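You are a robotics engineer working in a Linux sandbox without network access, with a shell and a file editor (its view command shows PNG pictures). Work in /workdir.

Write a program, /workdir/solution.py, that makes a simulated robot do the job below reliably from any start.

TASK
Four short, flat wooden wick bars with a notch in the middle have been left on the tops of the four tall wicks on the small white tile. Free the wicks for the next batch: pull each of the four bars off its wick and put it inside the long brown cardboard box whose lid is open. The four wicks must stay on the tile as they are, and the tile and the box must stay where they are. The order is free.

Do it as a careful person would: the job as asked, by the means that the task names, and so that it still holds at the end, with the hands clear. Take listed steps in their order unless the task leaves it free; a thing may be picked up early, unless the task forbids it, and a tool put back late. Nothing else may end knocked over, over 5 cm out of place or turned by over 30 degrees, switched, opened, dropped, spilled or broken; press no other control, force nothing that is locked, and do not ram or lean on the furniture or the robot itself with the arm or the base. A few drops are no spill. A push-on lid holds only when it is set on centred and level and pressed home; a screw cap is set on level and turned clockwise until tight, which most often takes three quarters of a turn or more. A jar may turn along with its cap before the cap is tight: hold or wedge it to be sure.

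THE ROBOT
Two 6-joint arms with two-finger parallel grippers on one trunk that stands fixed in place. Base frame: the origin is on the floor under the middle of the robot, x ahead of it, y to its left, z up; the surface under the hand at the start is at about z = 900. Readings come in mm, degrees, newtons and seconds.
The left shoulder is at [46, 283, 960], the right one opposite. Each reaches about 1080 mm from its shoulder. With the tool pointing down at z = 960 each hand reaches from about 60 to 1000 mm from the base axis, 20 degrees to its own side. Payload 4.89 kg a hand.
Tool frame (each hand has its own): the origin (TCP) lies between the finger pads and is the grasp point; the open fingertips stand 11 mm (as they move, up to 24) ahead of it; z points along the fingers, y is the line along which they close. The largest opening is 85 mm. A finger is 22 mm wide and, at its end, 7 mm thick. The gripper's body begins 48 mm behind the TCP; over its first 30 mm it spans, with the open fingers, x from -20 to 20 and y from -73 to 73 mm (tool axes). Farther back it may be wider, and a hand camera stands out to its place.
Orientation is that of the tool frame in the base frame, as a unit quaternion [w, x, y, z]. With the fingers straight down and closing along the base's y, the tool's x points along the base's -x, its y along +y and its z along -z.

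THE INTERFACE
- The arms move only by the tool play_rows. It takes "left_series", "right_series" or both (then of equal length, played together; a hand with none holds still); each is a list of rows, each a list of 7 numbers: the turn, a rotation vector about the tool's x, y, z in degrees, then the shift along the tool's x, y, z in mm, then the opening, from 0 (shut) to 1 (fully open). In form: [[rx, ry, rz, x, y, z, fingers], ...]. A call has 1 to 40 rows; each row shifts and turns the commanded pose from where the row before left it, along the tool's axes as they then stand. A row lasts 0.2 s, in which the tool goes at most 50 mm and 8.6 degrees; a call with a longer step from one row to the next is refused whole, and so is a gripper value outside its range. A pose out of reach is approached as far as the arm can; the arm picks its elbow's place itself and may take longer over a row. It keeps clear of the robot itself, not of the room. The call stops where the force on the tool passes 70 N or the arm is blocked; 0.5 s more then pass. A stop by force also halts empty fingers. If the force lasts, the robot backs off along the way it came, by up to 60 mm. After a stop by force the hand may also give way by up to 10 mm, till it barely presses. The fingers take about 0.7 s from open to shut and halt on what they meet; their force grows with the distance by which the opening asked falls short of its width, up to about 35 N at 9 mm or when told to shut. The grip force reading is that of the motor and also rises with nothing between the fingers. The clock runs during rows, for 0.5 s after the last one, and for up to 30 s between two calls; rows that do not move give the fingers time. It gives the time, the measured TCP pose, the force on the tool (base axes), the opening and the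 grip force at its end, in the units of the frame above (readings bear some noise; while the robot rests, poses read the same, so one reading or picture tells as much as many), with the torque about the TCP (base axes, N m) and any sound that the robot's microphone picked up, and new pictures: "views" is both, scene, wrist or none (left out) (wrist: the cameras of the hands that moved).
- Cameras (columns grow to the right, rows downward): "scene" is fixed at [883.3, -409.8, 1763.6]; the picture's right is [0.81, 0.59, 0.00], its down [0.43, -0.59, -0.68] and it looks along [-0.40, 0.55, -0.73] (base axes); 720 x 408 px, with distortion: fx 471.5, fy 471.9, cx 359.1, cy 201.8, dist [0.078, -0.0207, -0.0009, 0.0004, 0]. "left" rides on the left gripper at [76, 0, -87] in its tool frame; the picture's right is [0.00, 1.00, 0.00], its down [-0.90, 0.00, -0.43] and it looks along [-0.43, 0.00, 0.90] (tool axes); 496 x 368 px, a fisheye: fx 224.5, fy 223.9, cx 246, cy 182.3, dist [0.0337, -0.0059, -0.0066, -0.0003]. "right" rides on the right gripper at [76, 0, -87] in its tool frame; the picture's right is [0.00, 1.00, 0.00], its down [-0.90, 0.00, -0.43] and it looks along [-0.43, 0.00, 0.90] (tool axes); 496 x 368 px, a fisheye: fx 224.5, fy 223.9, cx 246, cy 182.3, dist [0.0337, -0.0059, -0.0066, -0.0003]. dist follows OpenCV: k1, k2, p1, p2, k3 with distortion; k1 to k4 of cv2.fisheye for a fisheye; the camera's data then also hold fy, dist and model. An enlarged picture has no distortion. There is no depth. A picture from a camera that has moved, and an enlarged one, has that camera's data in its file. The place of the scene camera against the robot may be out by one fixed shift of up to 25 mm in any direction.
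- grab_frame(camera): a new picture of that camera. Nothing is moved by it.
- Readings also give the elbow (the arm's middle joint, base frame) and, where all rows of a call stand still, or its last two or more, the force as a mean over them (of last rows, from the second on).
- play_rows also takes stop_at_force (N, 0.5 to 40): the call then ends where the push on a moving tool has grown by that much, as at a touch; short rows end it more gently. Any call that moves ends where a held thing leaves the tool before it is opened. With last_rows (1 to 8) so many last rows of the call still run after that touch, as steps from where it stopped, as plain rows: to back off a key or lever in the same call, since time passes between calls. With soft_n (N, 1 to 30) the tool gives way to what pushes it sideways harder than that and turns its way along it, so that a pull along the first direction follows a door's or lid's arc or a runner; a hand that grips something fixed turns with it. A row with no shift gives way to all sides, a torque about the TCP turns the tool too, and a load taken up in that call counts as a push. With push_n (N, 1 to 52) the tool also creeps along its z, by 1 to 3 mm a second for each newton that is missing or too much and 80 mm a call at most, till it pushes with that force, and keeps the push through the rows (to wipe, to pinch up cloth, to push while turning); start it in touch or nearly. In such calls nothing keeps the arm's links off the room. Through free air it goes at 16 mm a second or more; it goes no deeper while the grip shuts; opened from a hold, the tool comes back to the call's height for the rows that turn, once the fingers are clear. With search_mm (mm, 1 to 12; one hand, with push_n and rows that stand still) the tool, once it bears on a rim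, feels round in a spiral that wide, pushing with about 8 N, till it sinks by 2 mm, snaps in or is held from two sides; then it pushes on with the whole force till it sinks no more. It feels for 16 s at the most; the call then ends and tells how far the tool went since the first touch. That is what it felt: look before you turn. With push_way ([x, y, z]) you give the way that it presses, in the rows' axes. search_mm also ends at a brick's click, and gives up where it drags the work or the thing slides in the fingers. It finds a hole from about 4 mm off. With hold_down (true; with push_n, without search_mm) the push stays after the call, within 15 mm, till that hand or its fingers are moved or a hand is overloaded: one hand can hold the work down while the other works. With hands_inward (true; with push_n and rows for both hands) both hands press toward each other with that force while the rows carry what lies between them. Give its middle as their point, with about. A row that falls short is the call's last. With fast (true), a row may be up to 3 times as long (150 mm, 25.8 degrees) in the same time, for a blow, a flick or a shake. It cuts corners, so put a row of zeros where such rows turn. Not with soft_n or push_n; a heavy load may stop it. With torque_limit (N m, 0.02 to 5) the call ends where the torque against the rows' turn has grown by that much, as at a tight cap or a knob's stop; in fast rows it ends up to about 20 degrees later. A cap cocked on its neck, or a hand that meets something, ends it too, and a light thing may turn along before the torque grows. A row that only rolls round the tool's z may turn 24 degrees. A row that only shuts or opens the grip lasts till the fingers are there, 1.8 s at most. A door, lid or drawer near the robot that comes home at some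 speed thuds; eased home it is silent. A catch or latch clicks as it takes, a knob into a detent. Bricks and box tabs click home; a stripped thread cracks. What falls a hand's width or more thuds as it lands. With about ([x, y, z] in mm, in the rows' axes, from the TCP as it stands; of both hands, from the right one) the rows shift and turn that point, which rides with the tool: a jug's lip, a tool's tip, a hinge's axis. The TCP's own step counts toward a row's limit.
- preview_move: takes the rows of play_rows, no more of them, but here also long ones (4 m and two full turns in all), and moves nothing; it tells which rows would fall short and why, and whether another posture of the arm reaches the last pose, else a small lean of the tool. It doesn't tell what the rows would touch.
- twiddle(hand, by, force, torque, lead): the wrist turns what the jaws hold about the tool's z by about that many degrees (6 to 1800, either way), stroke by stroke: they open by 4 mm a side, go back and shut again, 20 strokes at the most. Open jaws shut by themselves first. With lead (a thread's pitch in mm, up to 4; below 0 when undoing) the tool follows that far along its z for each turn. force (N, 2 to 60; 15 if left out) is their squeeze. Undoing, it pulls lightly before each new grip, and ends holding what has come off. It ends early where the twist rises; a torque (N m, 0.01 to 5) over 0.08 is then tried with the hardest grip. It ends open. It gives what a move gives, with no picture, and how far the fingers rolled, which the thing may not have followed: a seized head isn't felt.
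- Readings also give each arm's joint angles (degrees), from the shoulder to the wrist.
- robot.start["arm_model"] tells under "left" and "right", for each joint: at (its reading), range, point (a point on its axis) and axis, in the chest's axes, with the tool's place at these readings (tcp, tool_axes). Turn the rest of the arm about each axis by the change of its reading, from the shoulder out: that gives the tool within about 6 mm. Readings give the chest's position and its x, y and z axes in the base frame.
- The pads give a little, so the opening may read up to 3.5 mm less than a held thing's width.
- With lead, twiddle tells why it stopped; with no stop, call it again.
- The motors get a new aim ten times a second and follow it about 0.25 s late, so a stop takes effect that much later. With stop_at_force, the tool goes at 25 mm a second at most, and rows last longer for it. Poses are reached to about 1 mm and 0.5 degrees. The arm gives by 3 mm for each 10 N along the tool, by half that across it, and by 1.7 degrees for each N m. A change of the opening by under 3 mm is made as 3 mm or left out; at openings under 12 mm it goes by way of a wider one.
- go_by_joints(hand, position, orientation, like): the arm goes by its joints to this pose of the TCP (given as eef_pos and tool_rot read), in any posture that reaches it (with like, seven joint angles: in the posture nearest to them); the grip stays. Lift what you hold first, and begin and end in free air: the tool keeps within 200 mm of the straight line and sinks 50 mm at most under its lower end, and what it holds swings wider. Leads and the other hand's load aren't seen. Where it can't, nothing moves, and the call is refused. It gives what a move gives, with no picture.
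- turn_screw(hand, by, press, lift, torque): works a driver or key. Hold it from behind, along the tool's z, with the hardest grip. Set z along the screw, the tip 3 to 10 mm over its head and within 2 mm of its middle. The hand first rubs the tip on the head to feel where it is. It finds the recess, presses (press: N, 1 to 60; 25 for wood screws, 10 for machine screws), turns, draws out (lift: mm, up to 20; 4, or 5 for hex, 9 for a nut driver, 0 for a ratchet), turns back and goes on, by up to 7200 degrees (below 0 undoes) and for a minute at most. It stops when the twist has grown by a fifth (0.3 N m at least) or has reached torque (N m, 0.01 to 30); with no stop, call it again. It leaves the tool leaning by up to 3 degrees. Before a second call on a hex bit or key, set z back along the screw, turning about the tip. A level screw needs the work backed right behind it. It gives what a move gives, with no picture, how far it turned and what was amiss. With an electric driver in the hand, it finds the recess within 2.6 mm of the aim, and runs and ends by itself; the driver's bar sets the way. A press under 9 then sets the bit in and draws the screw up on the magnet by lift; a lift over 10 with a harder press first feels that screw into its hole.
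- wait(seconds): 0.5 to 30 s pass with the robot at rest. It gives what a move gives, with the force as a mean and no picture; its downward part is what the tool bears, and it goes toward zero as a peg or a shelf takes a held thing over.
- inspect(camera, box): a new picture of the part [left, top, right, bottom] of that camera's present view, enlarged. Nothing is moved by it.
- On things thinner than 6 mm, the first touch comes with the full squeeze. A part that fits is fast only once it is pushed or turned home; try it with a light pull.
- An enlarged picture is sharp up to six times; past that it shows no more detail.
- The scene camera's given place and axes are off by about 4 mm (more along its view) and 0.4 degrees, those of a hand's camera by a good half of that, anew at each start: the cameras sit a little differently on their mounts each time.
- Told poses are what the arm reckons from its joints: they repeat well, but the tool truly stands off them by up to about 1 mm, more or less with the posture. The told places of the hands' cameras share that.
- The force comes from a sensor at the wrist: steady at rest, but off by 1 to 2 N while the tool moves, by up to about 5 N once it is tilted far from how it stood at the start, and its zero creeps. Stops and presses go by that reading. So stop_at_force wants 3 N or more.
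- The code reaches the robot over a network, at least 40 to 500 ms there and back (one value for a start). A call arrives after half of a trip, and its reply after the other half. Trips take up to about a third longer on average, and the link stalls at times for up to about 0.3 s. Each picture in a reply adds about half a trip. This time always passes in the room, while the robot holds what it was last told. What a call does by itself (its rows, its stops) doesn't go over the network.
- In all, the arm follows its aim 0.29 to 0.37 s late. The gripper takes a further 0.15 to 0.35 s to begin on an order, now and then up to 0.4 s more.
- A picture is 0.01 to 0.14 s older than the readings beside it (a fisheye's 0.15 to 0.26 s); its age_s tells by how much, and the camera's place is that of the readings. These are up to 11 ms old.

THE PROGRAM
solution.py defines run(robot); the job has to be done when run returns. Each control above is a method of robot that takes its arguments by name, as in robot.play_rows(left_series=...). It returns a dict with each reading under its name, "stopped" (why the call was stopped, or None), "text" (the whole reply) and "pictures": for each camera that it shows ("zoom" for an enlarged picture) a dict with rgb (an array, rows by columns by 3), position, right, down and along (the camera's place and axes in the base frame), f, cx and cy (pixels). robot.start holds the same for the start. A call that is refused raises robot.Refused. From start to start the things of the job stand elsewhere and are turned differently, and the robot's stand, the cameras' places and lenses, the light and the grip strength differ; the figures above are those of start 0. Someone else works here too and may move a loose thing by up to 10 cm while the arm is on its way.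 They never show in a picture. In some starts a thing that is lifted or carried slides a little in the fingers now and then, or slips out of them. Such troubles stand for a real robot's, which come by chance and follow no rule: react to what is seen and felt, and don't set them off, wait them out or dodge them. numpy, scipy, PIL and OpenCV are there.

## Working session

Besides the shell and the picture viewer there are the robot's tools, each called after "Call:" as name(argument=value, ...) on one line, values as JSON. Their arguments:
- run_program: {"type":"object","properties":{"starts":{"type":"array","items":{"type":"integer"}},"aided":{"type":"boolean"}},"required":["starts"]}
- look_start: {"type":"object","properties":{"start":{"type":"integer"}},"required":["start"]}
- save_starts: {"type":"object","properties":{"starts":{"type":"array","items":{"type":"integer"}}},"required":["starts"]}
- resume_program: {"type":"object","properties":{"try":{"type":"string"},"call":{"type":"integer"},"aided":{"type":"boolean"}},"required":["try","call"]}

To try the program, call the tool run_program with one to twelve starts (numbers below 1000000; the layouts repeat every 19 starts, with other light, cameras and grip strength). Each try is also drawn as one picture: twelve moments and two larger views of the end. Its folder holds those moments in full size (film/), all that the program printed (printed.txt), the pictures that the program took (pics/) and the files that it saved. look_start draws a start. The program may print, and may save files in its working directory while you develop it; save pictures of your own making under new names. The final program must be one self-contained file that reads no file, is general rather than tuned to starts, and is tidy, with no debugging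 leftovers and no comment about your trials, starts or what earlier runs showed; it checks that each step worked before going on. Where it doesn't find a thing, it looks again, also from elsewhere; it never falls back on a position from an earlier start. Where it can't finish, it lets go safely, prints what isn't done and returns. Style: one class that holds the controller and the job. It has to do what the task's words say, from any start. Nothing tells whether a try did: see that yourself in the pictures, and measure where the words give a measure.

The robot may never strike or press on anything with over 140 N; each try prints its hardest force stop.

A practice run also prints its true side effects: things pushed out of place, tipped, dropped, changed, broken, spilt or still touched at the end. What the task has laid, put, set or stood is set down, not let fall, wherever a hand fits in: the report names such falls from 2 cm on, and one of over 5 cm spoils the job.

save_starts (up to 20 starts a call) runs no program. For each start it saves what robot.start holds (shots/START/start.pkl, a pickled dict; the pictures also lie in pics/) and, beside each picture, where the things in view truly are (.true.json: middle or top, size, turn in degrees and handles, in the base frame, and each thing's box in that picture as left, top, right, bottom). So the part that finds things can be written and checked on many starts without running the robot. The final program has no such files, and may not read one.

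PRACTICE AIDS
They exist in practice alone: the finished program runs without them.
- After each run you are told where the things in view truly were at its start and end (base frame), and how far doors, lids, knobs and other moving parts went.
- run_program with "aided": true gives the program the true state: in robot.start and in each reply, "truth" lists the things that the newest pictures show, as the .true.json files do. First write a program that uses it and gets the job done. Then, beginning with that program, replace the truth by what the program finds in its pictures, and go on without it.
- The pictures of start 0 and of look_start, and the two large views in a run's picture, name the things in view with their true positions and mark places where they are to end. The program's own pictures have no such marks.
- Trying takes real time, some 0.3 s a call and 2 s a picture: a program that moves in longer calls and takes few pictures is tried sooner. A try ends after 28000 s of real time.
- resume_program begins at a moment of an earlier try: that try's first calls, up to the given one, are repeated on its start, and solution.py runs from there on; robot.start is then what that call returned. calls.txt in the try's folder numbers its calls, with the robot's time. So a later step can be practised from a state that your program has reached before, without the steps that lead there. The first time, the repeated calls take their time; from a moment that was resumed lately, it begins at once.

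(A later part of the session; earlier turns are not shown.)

```bash
cd /workdir && wc -l dev/core.py && sed -n 1,330p dev/core.py
```

```text
948 dev/core.py
"""Takes the four wooden bars off their wicks and sets them down in the open cardboard box.

A bar only balances on its wick, so the hand centres on it by sight and pinches its two long edges in one go.
The hand leans along the bar for that; turned upright, it holds the bar steeply enough to reach the box's floor.
Lengths are in mm and angles in degrees. A bar's pose is (x, y, z, heading, pitch, roll), the box's pose is
(x, y, z of its foot, heading, angle of its lid).
"""
import cv2
import numpy as np
from scipy.spatial.transform import Rotation

X, Y, Z = np.eye(3)
SIDE = {'left': 1, 'right': -1}
CAMERA_AXES = ('right', 'down', 'along')
UPRIGHT = np.diag([-1.0, 1.0, -1.0])
FULL_GAP = 85.0

TABLE = 900.0
WICK_LEVEL = TABLE + 158
CARRY_LEVEL = TABLE + 305
BAR_COUNT = 4
BAR_WIDTH, BAR_LENGTH, BAR_THICKNESS = 18.0, 110.0, 3.0
BAR_OUTLINE = np.array([[9, -55], [9, 55], [-9, 55], [-9, 4.8], [-2.2, 1], [1, 1], [1, -1], [-2.2, -1],
                        [-9, -4.8], [-9, -55]])
BAR_REACHES = (5, 3, 2, 1.2, 1)
USUAL_HOLD = np.array([0, 0, 14, 90, -52, 180.0])
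BOX_LENGTH, BOX_WIDTH, BOX_HEIGHT, BOX_WALL = 190.0, 100.0, 138.0, 3.0
LID_ANGLE, LID_FLAP = 125.0, 18.0


# ---------------------------------------------------------------- geometry

def unit(vector):
    return np.asarray(vector, float) / np.linalg.norm(vector)


def turn(axis, degrees):
    x, y, z = axis
    cross, angle = np.array([[0, -z, y], [z, 0, -x], [-y, x, 0]]), np.radians(degrees)
    return np.eye(3) + np.sin(angle) * cross + (1 - np.cos(angle)) * cross @ cross


def turn_between(first, second):
    """The rotation vector from one orientation to another, in the axes of the first."""
    return Rotation.from_matrix(first.T @ second).as_rotvec(degrees=True)


def leaning(back, lean):
    """The tool's axes when its wrist leans from upright toward the level direction back, camera on top."""
    sin, cos = np.sin(np.radians(lean)), np.cos(np.radians(lean))
    x, z = Z * sin - back * cos, -back * sin - Z * cos
    return np.column_stack([x, np.cross(z, x), z])


def overhead(place):
    return np.array([place[0], place[1], CARRY_LEVEL])


def ramp(value, zero, one):
    return np.clip((value - zero) / (one - zero), 0, 1)


def corners(low, high):
    return np.array(np.meshgrid(*zip(low, high))).reshape(3, -1).T


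def prism(outline, bottom, top):
    """The faces of an upright prism: bottom, top and sides."""
    a, b = (np.column_stack([outline, np.full(len(outline), z)]) for z in (bottom, top))
    return [a, b] + [np.array([a[i - 1], a[i], b[i], b[i - 1]]) for i in range(len(outline))]


def scatter(rectangles, spacing):
    """Points that cover rectangles in space."""
    points = []
    for first, second, _, last in rectangles:
        u, v = (np.linspace(0 * end, end - first, 2 + int(np.linalg.norm(end - first) / spacing))
                for end in (second, last))
        points.append((first + u[:, None] + v[None]).reshape(-1, 3))
    return np.vstack(points)


# ---------------------------------------------------------------- shapes

def bar_axes(bar):
    return turn(Z, bar[3]) @ turn(X, bar[4]) @ turn(Y, bar[5])


def bar_faces(bar):
    axes = bar_axes(bar)
    return [face @ axes.T + bar[:3] for face in prism(BAR_OUTLINE, -BAR_THICKNESS / 2, BAR_THICKNESS / 2)]


def bar_corners(bar, margin=0.0):
    half = np.array([BAR_WIDTH, BAR_LENGTH, BAR_THICKNESS]) / 2 + margin
    return corners(-half, half) @ bar_axes(bar).T + bar[:3]


def carried(bar, position, axes):
    """A bar's pose after a shift and a turn of the frame in which it is given."""
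    angles = Rotation.from_matrix(axes @ bar_axes(bar)).as_euler('ZXY', degrees=True)
    return np.concatenate([position + axes @ bar[:3], angles])


def pinched(bar):
    """A bar's pose in the tool frame once the pads have set it square between them."""
    across, along = np.sign(bar_axes(bar)[1, 0]) * Y, unit(bar_axes(bar)[:, 1] * [1, 0, 1])
    return carried(np.zeros(6), bar[:3] * [1, 0, 1], np.column_stack([across, along, np.cross(across, along)]))


def box_faces(box):
    """Bottom, top, walls, lid and the lid's flap. The hinge lies on the box's own +y side."""
    length, width = BOX_LENGTH / 2, BOX_WIDTH / 2
    faces = prism(np.array([[1, 1], [-1, 1], [-1, -1], [1, -1]]) * [length, width], 0, BOX_HEIGHT)
    swing, hinge = turn(X, -box[4]), np.array([0, width, BOX_HEIGHT])
    edge = hinge - swing @ Y * BOX_WIDTH
    for a, b, half in ((hinge, edge, length * X), (edge, edge - swing @ Z * LID_FLAP, (length - 4) * X)):
        faces.append(np.array([a + half, b + half, b - half, a - half]))
    axes = turn(Z, box[3])
    return [face @ axes.T + box[:3] for face in faces]


def in_box(box, point):
    return np.all(np.abs((point - box[:3]) @ turn(Z, box[3])) < [BOX_LENGTH / 2, BOX_WIDTH / 2, BOX_HEIGHT])


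def fingertip(gap):
    """How far the fingertips stand ahead of the TCP."""
    return np.sqrt(57 ** 2 - (gap / 2 - 6) ** 2) - 32.8


def hand_blocks(gap):
    """The hand as blocks (low corner, high corner) in the tool frame."""
    tip, pad, knuckle = fingertip(gap), gap / 2, 66 + gap / 12
    finger = [(11, pad, pad + 7, tip - 38, tip), (14, pad, pad + 14, tip - 58, tip - 38),
              (14, pad, pad + 34, -48, tip - 45), (20, 6, pad + 8, -48, tip - 58)]
    finger += [(8, pad + 7, pad + 14 + 3 * i, tip - 45, tip - 8 - 7 * i) for i in range(5)]
    blocks = [[(-x, near, rear), (x, far, front)] for x, near, far, rear, front in finger]
    blocks += [[(-x, -far, rear), (x, -near, front)] for x, near, far, rear, front in finger]
    body = [[(-20, -knuckle, -70), (20, knuckle, -48)], [(-20, -knuckle, -88), (20, knuckle, -70)],
            [(-38, -38, -200), (38, 38, -96)], [(-55, -17, -123), (-30, 17, -86)]]
    camera = [[(30, -17, -123), (70, 17, -98)], [(68, -20, -120), (101, 20, -85)]]
    return np.array(blocks + body + camera, float)


def pad_strips(gap):
    """The light edges of the two pads that face the hand's camera, in the tool frame."""
    tip, inner, outer = fingertip(gap), gap / 2 + 1.6, gap / 2 + 6.7
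    strip = np.array([[11, inner, tip - 37.5], [11, outer, tip - 37.5], [11, outer, tip - 3], [11, inner, tip - 3]])
    return [strip, strip * [1, -1, 1]]


def hand_room(position, axes, gap, points):
    """The least distance between the hand and any of the points."""
    local, blocks = ((points - position) @ axes)[:, None], hand_blocks(gap)
    outside = np.maximum(np.maximum(blocks[:, 0] - local, local - blocks[:, 1]), 0)
    return np.sqrt(np.einsum('ijk,ijk->ij', outside, outside).min(initial=1e6))


# ---------------------------------------------------------------- pictures

def project(camera, points):
    """The pixels of points in a pinhole, distorted or fisheye picture."""
    rays = np.asarray(points, float) - camera['position']
    depth = np.maximum(rays @ camera['along'], 1.0)
    x, y = rays @ camera['right'] / depth, rays @ camera['down'] / depth
    scale, k = 1.0, camera.get('dist')
    if camera.get('model') == 'fisheye':
        radius = np.hypot(x, y) + 1e-9
        angle = np.arctan(radius)
        scale = angle * np.polyval([*k[3::-1], 1], angle ** 2) / radius
    elif k is not None:
        scale = np.polyval([k[4], k[1], k[0], 1], np.minimum(x * x + y * y, 1.2))
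    return np.stack([camera['cx'] + camera['f'] * x * scale,
                     camera['cy'] + camera.get('fy', camera['f']) * y * scale], -1)


def sample(image, pixels):
    pixels = np.clip(pixels, -5, 5000).astype(np.float32)
    return cv2.remap(image, pixels[..., 0], pixels[..., 1], cv2.INTER_LINEAR, borderValue=0)


def develop(picture):
    """A look: the picture's camera, and maps of its colours with the cast taken out by its grey parts."""
    image = cv2.GaussianBlur(picture['rgb'].astype(np.float32), (0, 0), 0.7)
    some = np.clip(image[::3, ::3].reshape(-1, 3), 1, None)
    exposed = (some.min(1) > 25) & (some.max(1) < 240)
    some = some[exposed] if exposed.any() else some
    tint = np.log(some[:, 0] / some[:, 2])
    grey = some[np.abs(tint - np.percentile(tint, 20, method='lower')) < 0.08].mean(0)
    red, green, blue = np.moveaxis(image * (grey.mean() / grey), 2, 0)
    red = red + ramp(image[..., 0], 235, 248) * np.maximum(green + 0.75 * (green - blue) - red, 0)
    warmth, yellow = (red - blue) / (red + 8), green / (red + 1)
    pale = ramp(warmth, 0.6, 0.42) * ramp(yellow, 0.68, 0.78) * ramp(yellow, 1.02, 0.97)
    return dict(picture, **{key: np.array(picture[key], float) for key in ('position', *CAMERA_AXES)},
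                light=(red + green + blue) / 3, warm=red - blue, wood=np.clip((red - blue) / 0.28, 0, red) * pale,
                card=ramp(warmth, 0.2, 0.38) * ramp(yellow, 0.5, 0.58) * ramp(yellow, 0.9, 0.83),
                free=(cv2.blur(image.max(2), (5, 5)) > 4).astype(np.float32))


def hide(look, points):
    """Leaves out of a look what a convex thing with these corners covers."""
    pixels = np.clip(project(look, points), -3000, 3000).astype(np.int32)
    cv2.fillConvexPoly(look['free'], cv2.convexHull(pixels), 0)


def plan_view(look, layer, middle, half, level, cell):
    """A map of a look laid onto a level plane: its values, where it is seen, and the places of its cells."""
    xs, ys = (np.arange(m - h, m + h, cell) for m, h in zip(middle, half))
    places = np.stack(np.broadcast_arrays(xs[None], ys[:, None], level), -1)
    pixels = project(look, places)
    free = sample(look['free'], pixels)
    return sample(look[layer], pixels) * free, free, places


def spot_bars(look, middle, half, level, cell):
    """Bar-shaped patches of wood on a level plane, best first, as (score, pose)."""
    wood, free, places = plan_view(look, 'wood', middle, half, level, cell)
    bright = max(np.percentile(wood, 99.7), 60)
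    wood += (1 - free) * np.float32(bright / 2)
    u, v = np.meshgrid(*[np.arange(-64, 65, cell)] * 2)
    best, headings = np.zeros(wood.shape), np.zeros(wood.shape)
    for heading in range(0, 360, 4):
        cos, sin = np.cos(np.radians(heading)), np.sin(np.radians(heading))
        x, y = cos * u + sin * v, np.abs(cos * v - sin * u)
        notch = (x > -9) & (x < -3) & (y < -0.4 * x)
        body, ends = (abs(x) < 8) & (y < 51) & ~notch, (abs(x) < 8) & (y > 57) & (y < 63)
        flanks = (abs(x) > 11) & (abs(x) < 17) & (y < 50)
        kernel = sum(weight * part / max(part.sum(), 1)
                     for weight, part in ((1, body), (-1, flanks), (-0.3, notch), (-0.2, ends)))
        score, shade = (cv2.filter2D(wood, -1, k.astype(np.float32), borderType=cv2.BORDER_CONSTANT)
                        for k in (kernel, np.maximum(kernel, 0)))
        score /= np.maximum(shade, 0.8 * bright)
        headings[score > best] = heading
        best = np.maximum(best, score)
    found = []
    while len(found) < 10 and best.max() > 0.25:
        at = np.unravel_index(np.argmax(best), best.shape)
        bar = np.array([*places[at], headings[at], 0, 0])
        found.append((best[at], bar))
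        local = np.abs((places - bar[:3]) @ bar_axes(bar))
        best[(local[..., 0] < 15) & (local[..., 1] < 75)] = 0
    return found


def spot_boxes(look, middle, half):
    """Patches of cardboard with the silhouette of the open box, best first, as (score, pose)."""
    cell, tile, border, level = 5.0, 24, 60, TABLE + BOX_HEIGHT
    card, free, places = plan_view(look, 'card', middle, np.add(half, cell * (border + tile)), level, cell)
    eye, found = look['position'], []
    for row in range(border + tile // 2, card.shape[0] - border - tile, tile):
        for column in range(border + tile // 2, card.shape[1] - border - tile, tile):
            if card[row:row + tile, column:column + tile].mean() < 0.1:
                continue
            window = np.s_[row - border:row + border + tile + 1, column - border:column + border + tile + 1]
            centre = places[row + tile // 2, column + tile // 2]
            for heading in range(0, 360, 10):
                body = np.zeros((2 * border + 1, 2 * border + 1), np.float32)
                for face in box_faces([*centre[:2], TABLE, heading, LID_ANGLE]):
                    flat = eye + (face - eye) * (level - eye[2]) / np.minimum(face[:, 2:] - eye[2], -20)
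                    cv2.fillConvexPoly(body, np.round((flat - centre)[:, :2] / cell + border).astype(np.int32), 1)
                within, around = (cv2.matchTemplate(card[window], part, cv2.TM_CCORR)
                                  / np.maximum(cv2.matchTemplate(free[window], part, cv2.TM_CCORR), 0.6 * part.sum() + 1)
                                  for part in (body, cv2.dilate(body, np.ones((9, 9))) - body))
                i, j = np.unravel_index(np.argmax(within - around), within.shape)
                box = np.array([*places[row + i, column + j, :2], TABLE, heading, LID_ANGLE])
                found.append((within[i, j] - around[i, j], box))
    best = []
    for score, box in sorted(found, key=lambda entry: -entry[0]):
        if len(best) < 4 and score > 0.4 and all(np.linalg.norm(box[:2] - other[:2]) > 80
                                                 or np.cos(np.radians(box[3] - other[3])) < 0.8 for _, other in best):
            best.append((score, box))
    return best


def enclosed(polygon, pixels):
    a, b, u, v = polygon[None], np.roll(polygon, 1, 0)[None], pixels[:, :1], pixels[:, 1:]
    crossing = a[..., 0] + (v - a[..., 1]) * (b[..., 0] - a[..., 0]) / (b[..., 1] - a[..., 1] + 1e-12)
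    return np.sum(((a[..., 1] > v) != (b[..., 1] > v)) & (u < crossing), 1) % 2 == 1


def edge_marks(faces, spacing):
    """A matrix that turns the stacked corners of the faces into points along their edges, and one for the edges' ways."""
    vertices, edges, first = np.vstack(faces), {}, 0
    for face in faces:
        for i in range(len(face)):
            ends = [first + (i - 1) % len(face), first + i]
            edges[tuple(sorted(map(tuple, np.round(vertices[ends], 2))))] = ends
        first += len(face)
    pick, marks, ways = np.eye(len(vertices)), [], []
    for a, b in edges.values():
        count = int(np.linalg.norm(vertices[a] - vertices[b]) / spacing - 0.5)
        for share in np.arange(1, count + 1) / (count + 1):
            marks.append(pick[a] * (1 - share) + pick[b] * share)
            ways.append(pick[b] - pick[a])
    return np.array(marks), np.array(ways)


def find_steps(look, layer, pixels, normals, span):
    """How far out along each normal the map falls most steeply, how strongly, and whether the place is in view."""
    offsets = np.arange(-span - 3, span + 4)
    lines, sideways = pixels[:, None] + offsets[:, None] * normals[:, None], normals[:, None, ::-1] * [1, -1]
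    profile = np.mean([sample(look[layer], lines + shift * sideways) for shift in (-1.5, 0, 1.5)], 0)
    free = sample(look['free'], lines) > 0.99
    fall = (profile[:, :-4] + profile[:, 1:-3] - profile[:, 3:-1] - profile[:, 4:]) * (free[:, :-4] & free[:, 4:])
    best = 1 + np.argmax(fall[:, 1:-1] * np.exp(-0.5 * (offsets[3:-3] / span) ** 2), 1)
    before, peak, after = (fall[np.arange(len(pixels)), best + i] for i in (-1, 0, 1))
    between = np.clip((after - before) / np.maximum(2 * (2 * peak - before - after), 1e-6), -1, 1)
    return offsets[2:-2][best] + between, peak, free[:, span + 1] & free[:, span + 5]


def fit_outline(look, layer, faces_of, guess, spread, reaches, spacing):
    """Fits a shape's silhouette to the steps in a map, searching less far (reaches) each round.

    Gives the shape's values and the share of its visible outline that was found.
    """
    values, spread, nudge = np.array(guess, float), np.array(spread, float), 1e-3
    marks, ways = edge_marks(faces_of(values), spacing)
    for reach in reaches:
        faces = faces_of(values)
        points = marks @ np.vstack(faces)
        pixels = project(look, points)
        normals = (project(look, points + nudge * ways @ np.vstack(faces)) - pixels)[:, ::-1] * [1, -1]
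        normals /= np.linalg.norm(normals, axis=1, keepdims=True) + 1e-12
        ahead, behind = (np.any([enclosed(project(look, face), pixels + shift * normals) for face in faces], 0)
                         for shift in (0.05, -0.05))
        normals[ahead] *= -1
        scale = look['f'] / np.median(np.linalg.norm(points - look['position'], axis=1))
        miss, strength, visible = find_steps(look, layer, pixels, normals, max(3, int(reach * scale)))
        used = visible & (ahead != behind)
```

```bash
cd /workdir && sed -n 330,960p dev/core.py
```

```text
        used = visible & (ahead != behind)
        if used.sum() < 20:
            return values, 0.0
        strong = max(np.percentile(strength[used], 75), 0.3 * np.percentile(look[layer], 99), 1e-3)
        miss, trust = miss[used] / scale, ramp(strength[used], 0.15 * strong, 0.6 * strong)
        slopes = np.column_stack([np.sum((project(look, marks @ np.vstack(faces_of(values + step))) - pixels) * normals, 1)
                                  for step in nudge * np.eye(len(values))])[used] / (nudge * scale)
        change = np.zeros(len(values))
        for width in reach / np.array([1, 2, 3, 4, 4]):
            weight = trust / (1 + ((miss - slopes @ change) / width) ** 2) ** 2 / (0.1 + reach / 4) ** 2
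            change = np.linalg.solve(slopes.T @ (slopes * weight[:, None]) + np.diag(spread ** -2),
                                     slopes.T @ (weight * miss) + (guess - values) / spread ** 2)
        values = values + change
    return values, np.mean((trust > 0) & (np.abs(miss - slopes @ change) < max(reaches[-1] / 2, 0.8 / scale)))


def fit_bar(look, guess, spread=(5, 5, 2, 6, 5, 2)):
    """Fits a bar near a guess; if that fits badly, also from guesses shifted along it and turned end for end."""
    fits = []
    for shift in (0, 10, -10, 20, -20):
        for flip in (0, 1):
            start = guess + [*shift * bar_axes(guess)[:, 1], *flip * np.array([180, -2 * guess[4], -2 * guess[5]])]
            fits.append(fit_outline(look, 'warm', bar_faces, start, spread, BAR_REACHES, 2.5))
            if fits[0][1] > 0.85:
                return fits[0]
    return max(fits, key=lambda fit: fit[1])


def fit_fallen(look, guess):
    """Fits a bar that lies at an unknown height along the line of sight through a guess."""
    eye = look['position']
    starts = [np.array([*eye + (guess[:3] - eye) * (TABLE + height - eye[2]) / (guess[2] - eye[2]), *guess[3:]])
              for height in (2, 20, 40)]
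    return max((fit_bar(look, start, (8, 8, 10, 8, 10, 2)) for start in starts), key=lambda fit: fit[1])


def fit_held(look, guess):
    """Fits a bar's pose in the tool frame. It can have slid or swung between the pads, but not left their plane."""
    def faces_of(held):
        return bar_faces(carried(held, look['tcp'], look['axes']))

    slides = [(0, 0, 0), (0, 8, 0), (0, 16, 0), (-8, 8, 0), (8, 8, 0), (0, -8, 0), (0, 0, 12), (0, 0, -12)]
    fits = [fit_outline(look, 'warm', faces_of, guess + [x, 0, z, 0, swing, 0], (3, 0.5, 4, 1, 4, 1), BAR_REACHES, 2)
            for x, z, swing in slides]
    best = max(fits, key=lambda fit: fit[1])
    return best if best[1] > fits[0][1] + 0.05 else fits[0]


def fit_box(look, guess):
    guess = np.array([*guess[:2], TABLE, *guess[3:]])
    return fit_outline(look, 'card', box_faces, guess, (30, 30, 0.5, 15, 4), (20, 12, 6, 4, 3), 6)


# ---------------------------------------------------------------- the robot and its job

class WickBarJob:
    def __init__(self, robot):
        self.robot = robot
        self.state = dict(robot.start)
        self.gap = {hand: min(self.state[hand + '_finger_gap'], FULL_GAP) for hand in SIDE}
        self.lens = {hand: robot.start['pictures'][hand] for hand in SIDE}
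        self.mount = {hand: self.in_tool_frame(self.lens[hand], hand) for hand in SIDE}
        self.camera_error = {}
        self.hand = None
        self.box = None
        self.wicks = []
        self.leads = []
        self.misses = []
        self.held = None
        self.boxed = 0

    # ------------------------------------------------------------ arms

    def pose(self, hand=None):
        hand = hand or self.hand
        w, x, y, z = self.state[hand + '_tool_rot']
        return np.array(self.state[hand + '_eef_pos']), Rotation.from_quat([x, y, z, w]).as_matrix()

    def forward(self, hand, joints):
        """The tool's place and axes, and each joint's point and axis, at these joint angles."""
        start = self.robot.start
        model = start['arm_model'][hand]
        axes, shift = np.array(start['chest axes']).T, np.array(start['chest position'])
        points, ways = [], []
        for point, way, angle in zip(np.array(model['point']), np.array(model['axis']), np.subtract(joints, model['at'])):
            points.append(axes @ point + shift)
            ways.append(axes @ way)
            axes = axes @ turn(way, angle)
            shift = points[-1] - axes @ point
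        return axes @ model['tcp'] + shift, axes @ np.array(model['tool_axes']).T, np.array(points), np.array(ways)

    def joints_for(self, hand, position, axes, bend=10):
        """Joint angles for a pose with the elbow up and bent and the shoulder off the table's edge, or None."""
        limits = np.array(self.robot.start['arm_model'][hand]['range'])
        joints, last = np.array([10.0, 20, 0, 70, 100, 80, 0]), np.inf
        for _ in range(50):
            place, tool, points, ways = self.forward(hand, joints)
            error = np.concatenate([position - place, 200 * np.radians(tool @ turn_between(tool, axes))])
            size = np.linalg.norm(error)
            if size < 0.3:
                joints[6] = (joints[6] + 180) % 360 - 180
                usable = bend < joints[3] < 150 and abs(joints[6]) < limits[6, 1] - 4 and joints[0] > -23
                return joints if usable else None
            if abs(last - size) < 0.02:
                return None
            slopes = np.vstack([np.cross(ways, place - points).T, 200 * ways.T])
            step = np.degrees(np.linalg.solve(slopes.T @ slopes + 25 * np.eye(7), slopes.T @ error))
            joints, last = joints + step * min(1, 25 / np.abs(step).max()), size
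            joints[:6] = np.clip(joints[:6], *limits[:6].T)
        return None

    def arm_room(self, hand, joints, obstacles):
        """The least distance between the arm's links and any of the points."""
        place, tool, points, ways = self.forward(hand, joints)
        elbow = points[3] - ways[1] * ((points[3] - points[1]) @ ways[1])
        chain = [points[1], elbow, points[3], points[4], points[5], place - 242 * tool[:, 2], points[6]]
        room = np.inf
        for a, b, radius in zip(chain, chain[1:], (62, 64, 50, 60, 52, 48)):
            along = np.clip((obstacles - a) @ (b - a) / ((b - a) @ (b - a)), 0, 1)
            room = min(room, np.linalg.norm(obstacles - a - along[:, None] * (b - a), axis=1).min() - radius)
        return room

    def reaches(self, hand, position, axes, room, bend):
        """Whether an arm can take a pose with its links clear of the box and the wicks."""
        joints = self.joints_for(hand, position, axes, bend)
        obstacles = np.vstack([scatter(box_faces(self.box)[2:], 20), *self.wicks])
        return joints is not None and self.arm_room(hand, joints, obstacles) > room

    def within_reach(self, place, axes, bend):
        """The nearest place toward the shoulder, at the same height, that the arm reaches with its elbow so bent."""
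        inward = unit((self.forward(self.hand, np.zeros(7))[2][0] - place) * [1, 1, 0])
        for distance in (*range(0, 40, 4), *range(40, 300, 20)):
            if self.joints_for(self.hand, place + distance * inward, axes, bend) is not None:
                return place + distance * inward
        return place

    def play(self, rows, **options):
        """Plays rows of turn and shift on the working arm; tells whether they ran to their end."""
        rows = [[*map(float, row), self.gap[self.hand] / FULL_GAP] for row in rows]
        for first in range(0, len(rows), 40):
            self.state.update(self.robot.play_rows(**{self.hand + '_series': rows[first:first + 40]}, **options))
            if self.state['stopped']:
                return False
        return True

    def move(self, position, axes=None, step=42, **options):
        """Moves the TCP along a straight line. A wide turn goes the way that the joints allow."""
        here, facing = self.pose()
        axes = facing if axes is None else axes
        swing = turn_between(facing, axes)
        joints, goal = np.array(self.state[self.hand + '_joint angles']), self.joints_for(self.hand, position, axes, 2)
        wide = goal is not None and (np.linalg.norm(swing) > 30 or abs(goal[6] - joints[6]) > 90)
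        count = int(max(np.linalg.norm(position - here) / step, np.linalg.norm(swing) / 8)) + 1
        while True:
            path = [self.forward(self.hand, joints + (goal - joints) * share)[1] if wide
                    else facing @ Rotation.from_rotvec(swing * share, degrees=True).as_matrix()
                    for share in np.arange(1, count) / count]
            path = [facing, *path, axes]
            rows = [[*turn_between(a, b), *(a.T @ (position - here) / count)] for a, b in zip(path, path[1:])]
            if max(np.linalg.norm(row[:3]) for row in rows) < 8.2:
                return self.play(rows + [[0] * 6] * 2, **options)
            count += 1

    def go(self, position, axes=None, step=42):
        """A move through free air; tells whether the hand arrived, and with its bar if it had one."""
        for _ in range(3):
            finished = self.move(position, axes, step)
            if self.held is not None and not self.holding():
                return False
            if finished and np.linalg.norm(self.pose()[0] - position) < 6:
                return True
            if 'blocked' in str(self.state['stopped']) or 'force' in str(self.state['stopped']):
                raise RuntimeError(f'the {self.hand} arm did not get through: {self.state["stopped"]}')
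        return False

    def rise(self, place=None, axes=None):
        """Goes to the carrying height, where the hand clears all that stands on the table, over a pose or in place."""
        if place is None:
            place, axes = self.pose()
        return place[2] > CARRY_LEVEL - 15 or self.go(self.within_reach(overhead(place), axes, 25), axes)

    def travel(self, position, axes):
        """Goes to a pose, by way of the carrying height unless that pose is near and all is above the wicks."""
        here = self.pose()[0]
        near = np.linalg.norm((position - here)[:2]) < 150 and here[2] > WICK_LEVEL
        return (near or self.rise() and self.rise(position, axes)) and self.go(position, axes)

    def set_gap(self, gap):
        self.gap[self.hand] = gap
        self.play([[0] * 6] * 3)

    def holding(self):
        return abs(self.state[self.hand + '_finger_gap'] - BAR_WIDTH) < 4

    def use(self, hand):
        """Makes an arm the working one and parks the other beside its shoulder."""
        if hand != self.hand:
            self.hand = 'left' if hand == 'right' else 'right'
            self.park()
            self.hand = hand

    def park(self):
        self.travel(np.array([440, SIDE[self.hand] * 415, TABLE + 450]), UPRIGHT)

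    # ------------------------------------------------------------ cameras

    def in_tool_frame(self, camera, hand):
        position, axes = self.pose(hand)
        return dict({key: axes.T @ camera[key] for key in CAMERA_AXES}, position=axes.T @ (camera['position'] - position))

    def scene(self):
        return develop(self.robot.grab_frame(camera='scene')['pictures']['scene'])

    def snap(self, aim, half):
        """An enlarged picture from the working hand around a point of its tool frame."""
        lens = self.lens[self.hand]
        size = np.array(lens['rgb'].shape[1::-1])
        middle = np.clip(project(dict(lens, **self.mount[self.hand]), aim), half, size - half)
        box = [int(v) for v in (*(middle - half), *(middle + half))]
        return develop(self.robot.inspect(camera=self.hand, box=box)['pictures']['zoom'])

    def look(self, target=None, half=110):
        """A look around a point, or all round, with the camera's true place, the tool's pose and the hand left out."""
        if target is None:
            look = develop(self.robot.grab_frame(camera=self.hand)['pictures'][self.hand])
        else:
            position, axes = self.pose()
            look = self.snap(axes.T @ (target - position), half)
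        mount = self.mount[self.hand]
        axes = sum(np.outer(look[key], mount[key]) for key in CAMERA_AXES)
        look['axes'] = axes = Rotation.from_matrix(axes).as_matrix()
        look['tcp'] = look['position'] - axes @ mount['position']
        look['position'] = look['position'] + axes @ self.camera_error.get(self.hand, np.zeros(3))
        margin = 1.5 if self.hand in self.camera_error else 5
        for low, high in hand_blocks(self.state[self.hand + '_finger_gap']):
            if high[2] > -60:
                hide(look, corners(low - margin, high + margin) @ axes.T + look['tcp'])
        return look

    def calibrate(self):
        """Finds where the working hand's camera truly sits, from where its picture shows the pads."""
        if self.hand not in self.camera_error:
            look, strips = self.snap(np.zeros(3), 120), pad_strips(self.gap[self.hand])
            self.mount[self.hand] = self.in_tool_frame(look, self.hand)
            look.update(self.mount[self.hand])
            fits = [fit_outline(look, 'light', lambda error: [strip - error for strip in strips], guess,
                                (4, 4, 4), (4, 3, 2, 1, 0.6), 1.0) for guess in (0 * X, 3 * X, -3 * X, 3 * Y, -3 * Y)]
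            error, share = max(fits, key=lambda fit: fit[1])
            if share > 0.55:
                self.camera_error[self.hand] = error
        return self.hand in self.camera_error

    # ------------------------------------------------------------ finding things

    def bar_sites(self, scene):
        """Places where the scene camera sees bars side by side at the height of the wicks, likeliest first."""
        found = spot_bars(scene, (680, 0), (460, 600), WICK_LEVEL, 2.0)
        groups = [[(score, other) for score, other in found if np.linalg.norm(other[:2] - bar[:2]) < 150
                   and abs(np.sin(np.radians(other[3] - bar[3]))) < 0.25][:BAR_COUNT] for _, bar in found]
        sites = []
        for group in sorted(groups, key=lambda group: -sum(score for score, _ in group)):
            site = np.mean([bar[:3] for _, bar in group], 0)
            if all(np.linalg.norm(site - other) > 150 for other in sites):
                sites.append(site)
        return sites[:3]

    def view_from(self, target, distance, swing):
        """Brings the hand's camera over a point, leaning toward the robot by at least this swing."""
        for angle in range(swing, 121, 10):
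            axes = leaning(turn(Z, SIDE[self.hand] * angle) @ Y * SIDE[self.hand], 42)
            position = target - axes @ [17, 0, distance]
            if self.reaches(self.hand, position, axes, 40, 20):
                self.gap[self.hand] = 50
                return self.travel(position, axes)
        return False

    def bars_at(self, site, expected):
        """The bars on the wicks around a site, as the working hand's camera finds them from up to three places."""
        bars = []
< truncated lines 280-334 >
...f the hand's camera; tells whether the box was in it."""
        box, share = fit_box(look, self.box) if self.box is not None else (None, 0)
        if share < 0.7:
            fits = [fit_box(look, guess) for _, guess in spot_boxes(look, look['tcp'][:2], (180, 180))]
            box, share = max(fits + [(box, share)], key=lambda fit: fit[1])
        if share > 0.55:
            self.box = box
        return share > 0.55

    def find_box(self, scene):
        places = [box[:2] for _, box in spot_boxes(scene, (600, 0), (450, 550))[:3]]
        for place in places + [(400, 0), (400, -250), (400, 250), (650, 0)]:
            position = overhead(place)
            hands = [hand for hand in sorted(SIDE, key=lambda hand: hand != self.hand)
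                     if self.joints_for(hand, position, UPRIGHT) is not None]
            if hands:
                self.use(hands[0])
                self.travel(position, UPRIGHT)
                if self.see_box(self.look(position - 170 * Z, 150)):
                    return
        raise RuntimeError('the open box was not found')

    # ------------------------------------------------------------ taking a bar

    @staticmethod
    def covers(upper, lower):
        """Whether one bar lies over a part of another."""
        line = upper[:3] + np.outer(np.linspace(-0.5, 0.5, 23) * BAR_LENGTH, bar_axes(upper)[:, 1])
        local = (line - lower[:3]) @ bar_axes(lower)
        shared = (np.abs(local[:, 0]) < BAR_WIDTH + 2) & (np.abs(local[:, 1]) < BAR_LENGTH / 2 + 6)
        return shared.any() and local[shared, 2].mean() > 0

    def obstacles(self, bar, bars):
        """Points on what the hand must not touch as it goes for a bar."""
        points = [scatter(box_faces(self.box)[2:], 20)]
        points += [scatter(bar_faces(other)[2:], 6) for other in bars if other is not bar]
        points += [np.linspace(top, [*top[:2], TABLE], 27) for top in self.wicks if np.linalg.norm(top - bar[:3]) > 15]
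        return np.vstack(points)

    def plan_grasp(self, hand, bar, obstacles):
        """The pinch that an arm can reach with the least swing out of the bar's line, or None.

        Its seat is the place of the bar's middle in the tool frame. A bar on a wick is taken by its middle, a fallen
        one beside its notch with the pads' lowest corners.
        """
        fallen, options = bar[2] < WICK_LEVEL - 15, []
        swings, slopes = (range(-10, 11, 5), (47, 52)) if fallen else (range(-40, 41, 2), (52, 55, 58))
        for end in (1, -1):
            along = end * bar_axes(bar)[:, 1]
            misses = sum(np.linalg.norm(bar[:3] - place) < 25 and along @ way > 0.7 for place, way in self.misses)
            penalty = 25 * (along[1] * SIDE[hand] < -0.5) + 30 * misses
            if misses < 3:
                options += [(abs(swing) + (slope - slopes[0]) / 2 + penalty, along, swing, slope)
                            for swing in swings for slope in slopes]
        for cost, along, swing, slope in sorted(options, key=lambda option: option[0]):
            axes = leaning(turn(Z, swing) @ unit(along * [1, 1, 0]), min(slope - np.degrees(np.arcsin(along[2])), 60))
            angle = np.radians(abs(swing))
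            gap = BAR_WIDTH / np.cos(angle) + 36 * np.tan(angle) + 9.5
            if fallen:
                seats = [[-11, 0, fingertip(gap)] - axes.T @ (offset * along + 4 * Z) for offset in (14, 28, 40, 49)]
            else:
                seats = [depth * Z for depth in (8, 10, 12, 14, 16) if depth >= 14 - abs(swing) / 2]
            way = [-back * axes[:, 2] for back in (0, 32, 75)] + [up * Z - 75 * axes[:, 2] for up in (50, 100, 150)]
            for seat in seats:
                position = bar[:3] - axes @ seat
                if all(hand_room(position + shift, axes, gap, obstacles) > 4.5 for shift in way):
                    if all(self.reaches(hand, position + shift + 6 * Z, axes, 25, bend)
                           for shift, bend in zip(way, (12, 5))):
                        return dict(cost=cost, hand=hand, bar=bar, along=along, axes=axes, gap=gap, seat=seat,
                                    fallen=fallen)
                    break
        return None

    def choose_grasp(self, bars):
        """The easiest grasp of a bar that no other lies on; the working arm and the near bars are preferred."""
        free = [bar for bar in bars if not any(self.covers(other, bar) for other in bars if other is not bar)] or bars
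        plans = []
        for hand in sorted(SIDE, key=lambda hand: hand != self.hand):
            penalty = 0 if hand == self.hand else 10
            if self.plan_release(hand, USUAL_HOLD) is not None and all(cost > penalty for cost, _ in plans):
                grasps = [self.plan_grasp(hand, bar, self.obstacles(bar, bars)) for bar in free]
                plans += [(grasp['cost'] + penalty, grasp) for grasp in grasps if grasp]
        return min(plans, key=lambda plan: plan[0] + plan[1]['bar'][0] / 10)[1] if plans else None

    def line_up(self, grasp):
        """Slides the open fingers round a bar, looking as they near it; gives its pose if they ended centred on it."""
        bar, axes, seat = grasp['bar'], grasp['axes'], grasp['seat']
        care = dict(stop_at_force=5) if grasp['fallen'] else {}
        hover = self.within_reach(bar[:3] - axes @ (seat + 75 * Z), axes, 10)
        self.gap[self.hand] = grasp['gap']
        if grasp['fallen']:
            free = self.rise() and self.rise(hover, axes) and self.move(hover, axes, 5, **care)
        else:
            free = self.travel(hover, axes)
        for attempt, standoff in enumerate([32] + [0] * 9):
            if not free or not self.calibrate():
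                break
            look = self.look(bar[:3])
            bar, share = fit_bar(look, bar, (5, 5, 5 if grasp['fallen'] else 2, 6, 5, 2))
            if share < 0.65 or np.linalg.norm(bar[:3] - grasp['bar'][:3]) > (20 if grasp['fallen'] else 12):
                break
            miss = look['axes'].T @ (bar[:3] - look['tcp']) - seat
            if attempt > 1 and abs(miss[1]) < 0.2 + 0.05 * attempt and np.linalg.norm(miss) < 1.0 + 0.15 * attempt:
                return bar
            shift = miss - standoff * Z
            count = int(np.linalg.norm(shift) / 8) + 1
            free = self.play([[0, 0, 0, *shift / count]] * count + [[0] * 6] * 3, **care)
        return None

    def back_off(self):
        position, axes = self.pose()
        return all(self.go(self.within_reach(position - distance * axes[:, 2], axes, bend), axes, step=12)
                   for distance, bend in ((32, 2.5), (75, 10)))

    def pick(self, grasp):
        """Pinches a bar and lifts it; tells whether the hand has it."""
        bar = self.line_up(grasp)
        if bar is not None:
            if grasp['fallen']:
                self.move(self.pose()[0] - 10 * Z, step=1, stop_at_force=7)
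            self.set_gap(0)
            if self.holding():
                position, axes = self.pose()
                self.held = pinched(carried(bar, -axes.T @ position, axes.T))
                return self.go(position + 6 * Z, step=3) and self.back_off()
            self.set_gap(grasp['gap'])
        self.misses.append((grasp['bar'][:3], grasp['along']))
        if np.linalg.norm(self.pose()[0] - grasp['bar'][:3]) < 70:
            self.back_off()
        return False

    # ------------------------------------------------------------ setting a bar down

    def see_held(self, axes):
        """Stops beside the box, with the table behind the bar, and looks how the bar sits in the fingers."""
        sides = [overhead(self.box[:3] + turn(Z, self.box[3]) @ X * offset) for offset in (135, -135)]
        sides = [side for side in sides if self.joints_for(self.hand, side, axes) is not None]
        if sides and self.travel(min(sides, key=lambda side: np.linalg.norm(side - self.pose()[0])), axes):
            held, share = fit_held(self.look(self.pose()[0] + axes @ [20, 0, 35], 80), self.held)
            if share > 0.6:
                self.held = pinched(held)

    def plan_release(self, hand, held):
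        """The tool's pose that stands a held bar on the box's floor with the most room, or None."""
        frame, walls = turn(Z, self.box[3]), scatter(box_faces(self.box)[2:], 6)
        walls = walls[walls[:, 2] > self.box[2] + 60]
        inner = np.array([BOX_LENGTH, BOX_WIDTH]) / 2 - BOX_WALL
        options = []
        for skew in (0, 6, -6, 12, -12):
            for pitch in (0, 4, -4, 8, 12):
                tool = turn(Z, 90 + skew) @ UPRIGHT @ turn(Y, pitch)
                ends = bar_corners(held) @ tool.T
                for aside in (0, -3, -6):
                    local = np.array([12 * (-1) ** self.boxed, aside, BOX_WALL]) - [*ends.mean(0)[:2], ends[:, 2].min()]
                    position, axes = self.box[:3] + frame @ local, frame @ tool
                    room = min((inner - np.abs(ends + local)[:, :2]).min(), hand_room(position, axes, 28, walls), 10)
                    options.append((room - (abs(skew) + abs(pitch) + abs(aside)) / 12, room, position, axes))
        for _, room, position, axes in sorted(options, key=lambda option: -option[0]):
            if room > 2 and all(self.joints_for(hand, place, axes) is not None
                                for place in (position, overhead(position))):
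                return position, axes
        return None

    def hover_over_box(self):
        """Carries the bar over the box, wherever that now stands; gives the pose to release it in, or None."""
        for attempt in range(6):
            release = self.plan_release(self.hand, self.held)
            if release is not None and attempt == 0:
                self.see_held(release[1])
                release = self.plan_release(self.hand, self.held)
            if release is None or not self.holding() or not self.travel(overhead(release[0]), release[1]):
                return None
            position = release[0]
            if self.look_at_box():
                release = self.plan_release(self.hand, self.held)
                if release is not None and np.linalg.norm(release[0] - position) < 30:
                    return release
            else:
                boxes = spot_boxes(self.scene(), self.box[:2], (240, 240))
                if boxes:
                    self.box = boxes[attempt // 2 % len(boxes)][1]
        return None

    def look_at_box(self):
        look = self.look(np.array([*self.box[:2], TABLE + 190]), 150)
        if self.held is not None:
            hide(look, bar_corners(carried(self.held, look['tcp'], look['axes']), 4))
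        return self.see_box(look)

    def let_go(self):
        """Opens the fingers, lifts the hand and feels that it is empty."""
        held, self.held = self.held, None
        self.set_gap(27)
        self.go(overhead(self.pose()[0]), step=20)
        self.set_gap(0)
        if self.holding():
            self.held = held
        return self.held is None

    def place(self):
        """Stands the held bar on the box's floor and lets go; tells whether the bar is in the box."""
        for allowance in (30, 35, 40):
            release = self.hover_over_box()
            if release is None:
                break
            position, axes = release
            if not (self.go(overhead(position), axes) and self.go(position + (BOX_HEIGHT + 15) * Z, axes)):
                break
            if self.move(position + 35 * Z, axes, step=5, stop_at_force=5):
                self.move(position - 8 * Z, axes, step=2, stop_at_force=4.5)
            spot = self.pose()[0]
            if self.holding() and spot[2] > position[2] + allowance:
                self.go(overhead(position), step=20)
            elif self.let_go():
                return self.look_at_box() and in_box(self.box, spot)
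        return False

    def lay_down(self):
        """Sets the held bar down on the barest patch of the table between the box and the wicks."""
        middle = (self.box[:2] + np.mean(self.wicks, 0)[:2]) / 2
        self.travel(self.within_reach(overhead(middle), UPRIGHT, 25), UPRIGHT)
        look = self.look()
        light, free, places = plan_view(look, 'light', middle, (200, 260), TABLE, 3.0)
        colour = plan_view(look, 'warm', middle, (200, 260), TABLE, 3.0)[0]
        clutter = 4 * np.abs(cv2.Laplacian(light, cv2.CV_32F)) + np.abs(colour) + 100 * (1 - free)
        clutter = cv2.blur(clutter, (50, 50))[30:-30:6, 30:-30:6]
        for spot in places[30:-30:6, 30:-30:6].reshape(-1, 3)[np.argsort(clutter, None)]:
            if self.holding() and self.reaches(self.hand, spot + 50 * Z, UPRIGHT, 25, 12):
                self.travel(overhead(spot), UPRIGHT)
                self.move(spot + 40 * Z, step=5, stop_at_force=5)
                self.let_go()
                break

    def empty_hand(self):
        """Leaves the working hand at the carrying height with nothing in it."""
        if self.held is not None:
            if self.holding():
                self.lay_down()
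            self.leads.append(self.pose()[0])
        self.held = None
        self.rise()

    # ------------------------------------------------------------ the job

    def clear(self, bars, look_again):
        """Boxes the bars one by one and looks for them anew after a mishap; gives those that are left."""
        for _ in range(3 * BAR_COUNT):
            grasp = self.choose_grasp(bars) if bars else None
            if grasp is None:
                break
            self.use(grasp['hand'])
            if self.pick(grasp) and self.place():
                self.boxed += 1
                bars = [bar for bar in bars if bar is not grasp['bar']]
            else:
                self.empty_hand()
                bars = look_again()
        return bars

    def work(self):
        scene = develop(self.robot.start['pictures']['scene'])
        sites = self.bar_sites(scene)
        self.use('left' if not sites or sites[0][1] > -50 else 'right')
        self.find_box(scene)
        self.clear(self.find_bars(sites), self.bars_on_wicks)
        left = self.clear(self.bars_on_wicks(), self.bars_on_wicks)
        if left:
            print(f'Not done: {len(left)} bar(s) could not be taken off the wicks.')
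        if self.boxed + len(left) < BAR_COUNT:
            fallen = self.clear(self.fallen_bars(), self.fallen_bars)
            if fallen:
                print(f'Not done: {len(fallen)} fallen bar(s) could not be picked up.')
            if self.boxed + len(left) + len(fallen) < BAR_COUNT:
                print('Not checked: a bar was neither set in the box nor seen outside it; it may have fallen in.')

    def run(self):
        for step in (self.work, self.empty_hand, self.park):
            try:
                step()
            except (RuntimeError, self.robot.Refused) as trouble:
                print('Not done:', trouble)
        print(f'{self.boxed} of {BAR_COUNT} bars were set in the box.')


def run(robot):
    WickBarJob(robot).run()
```

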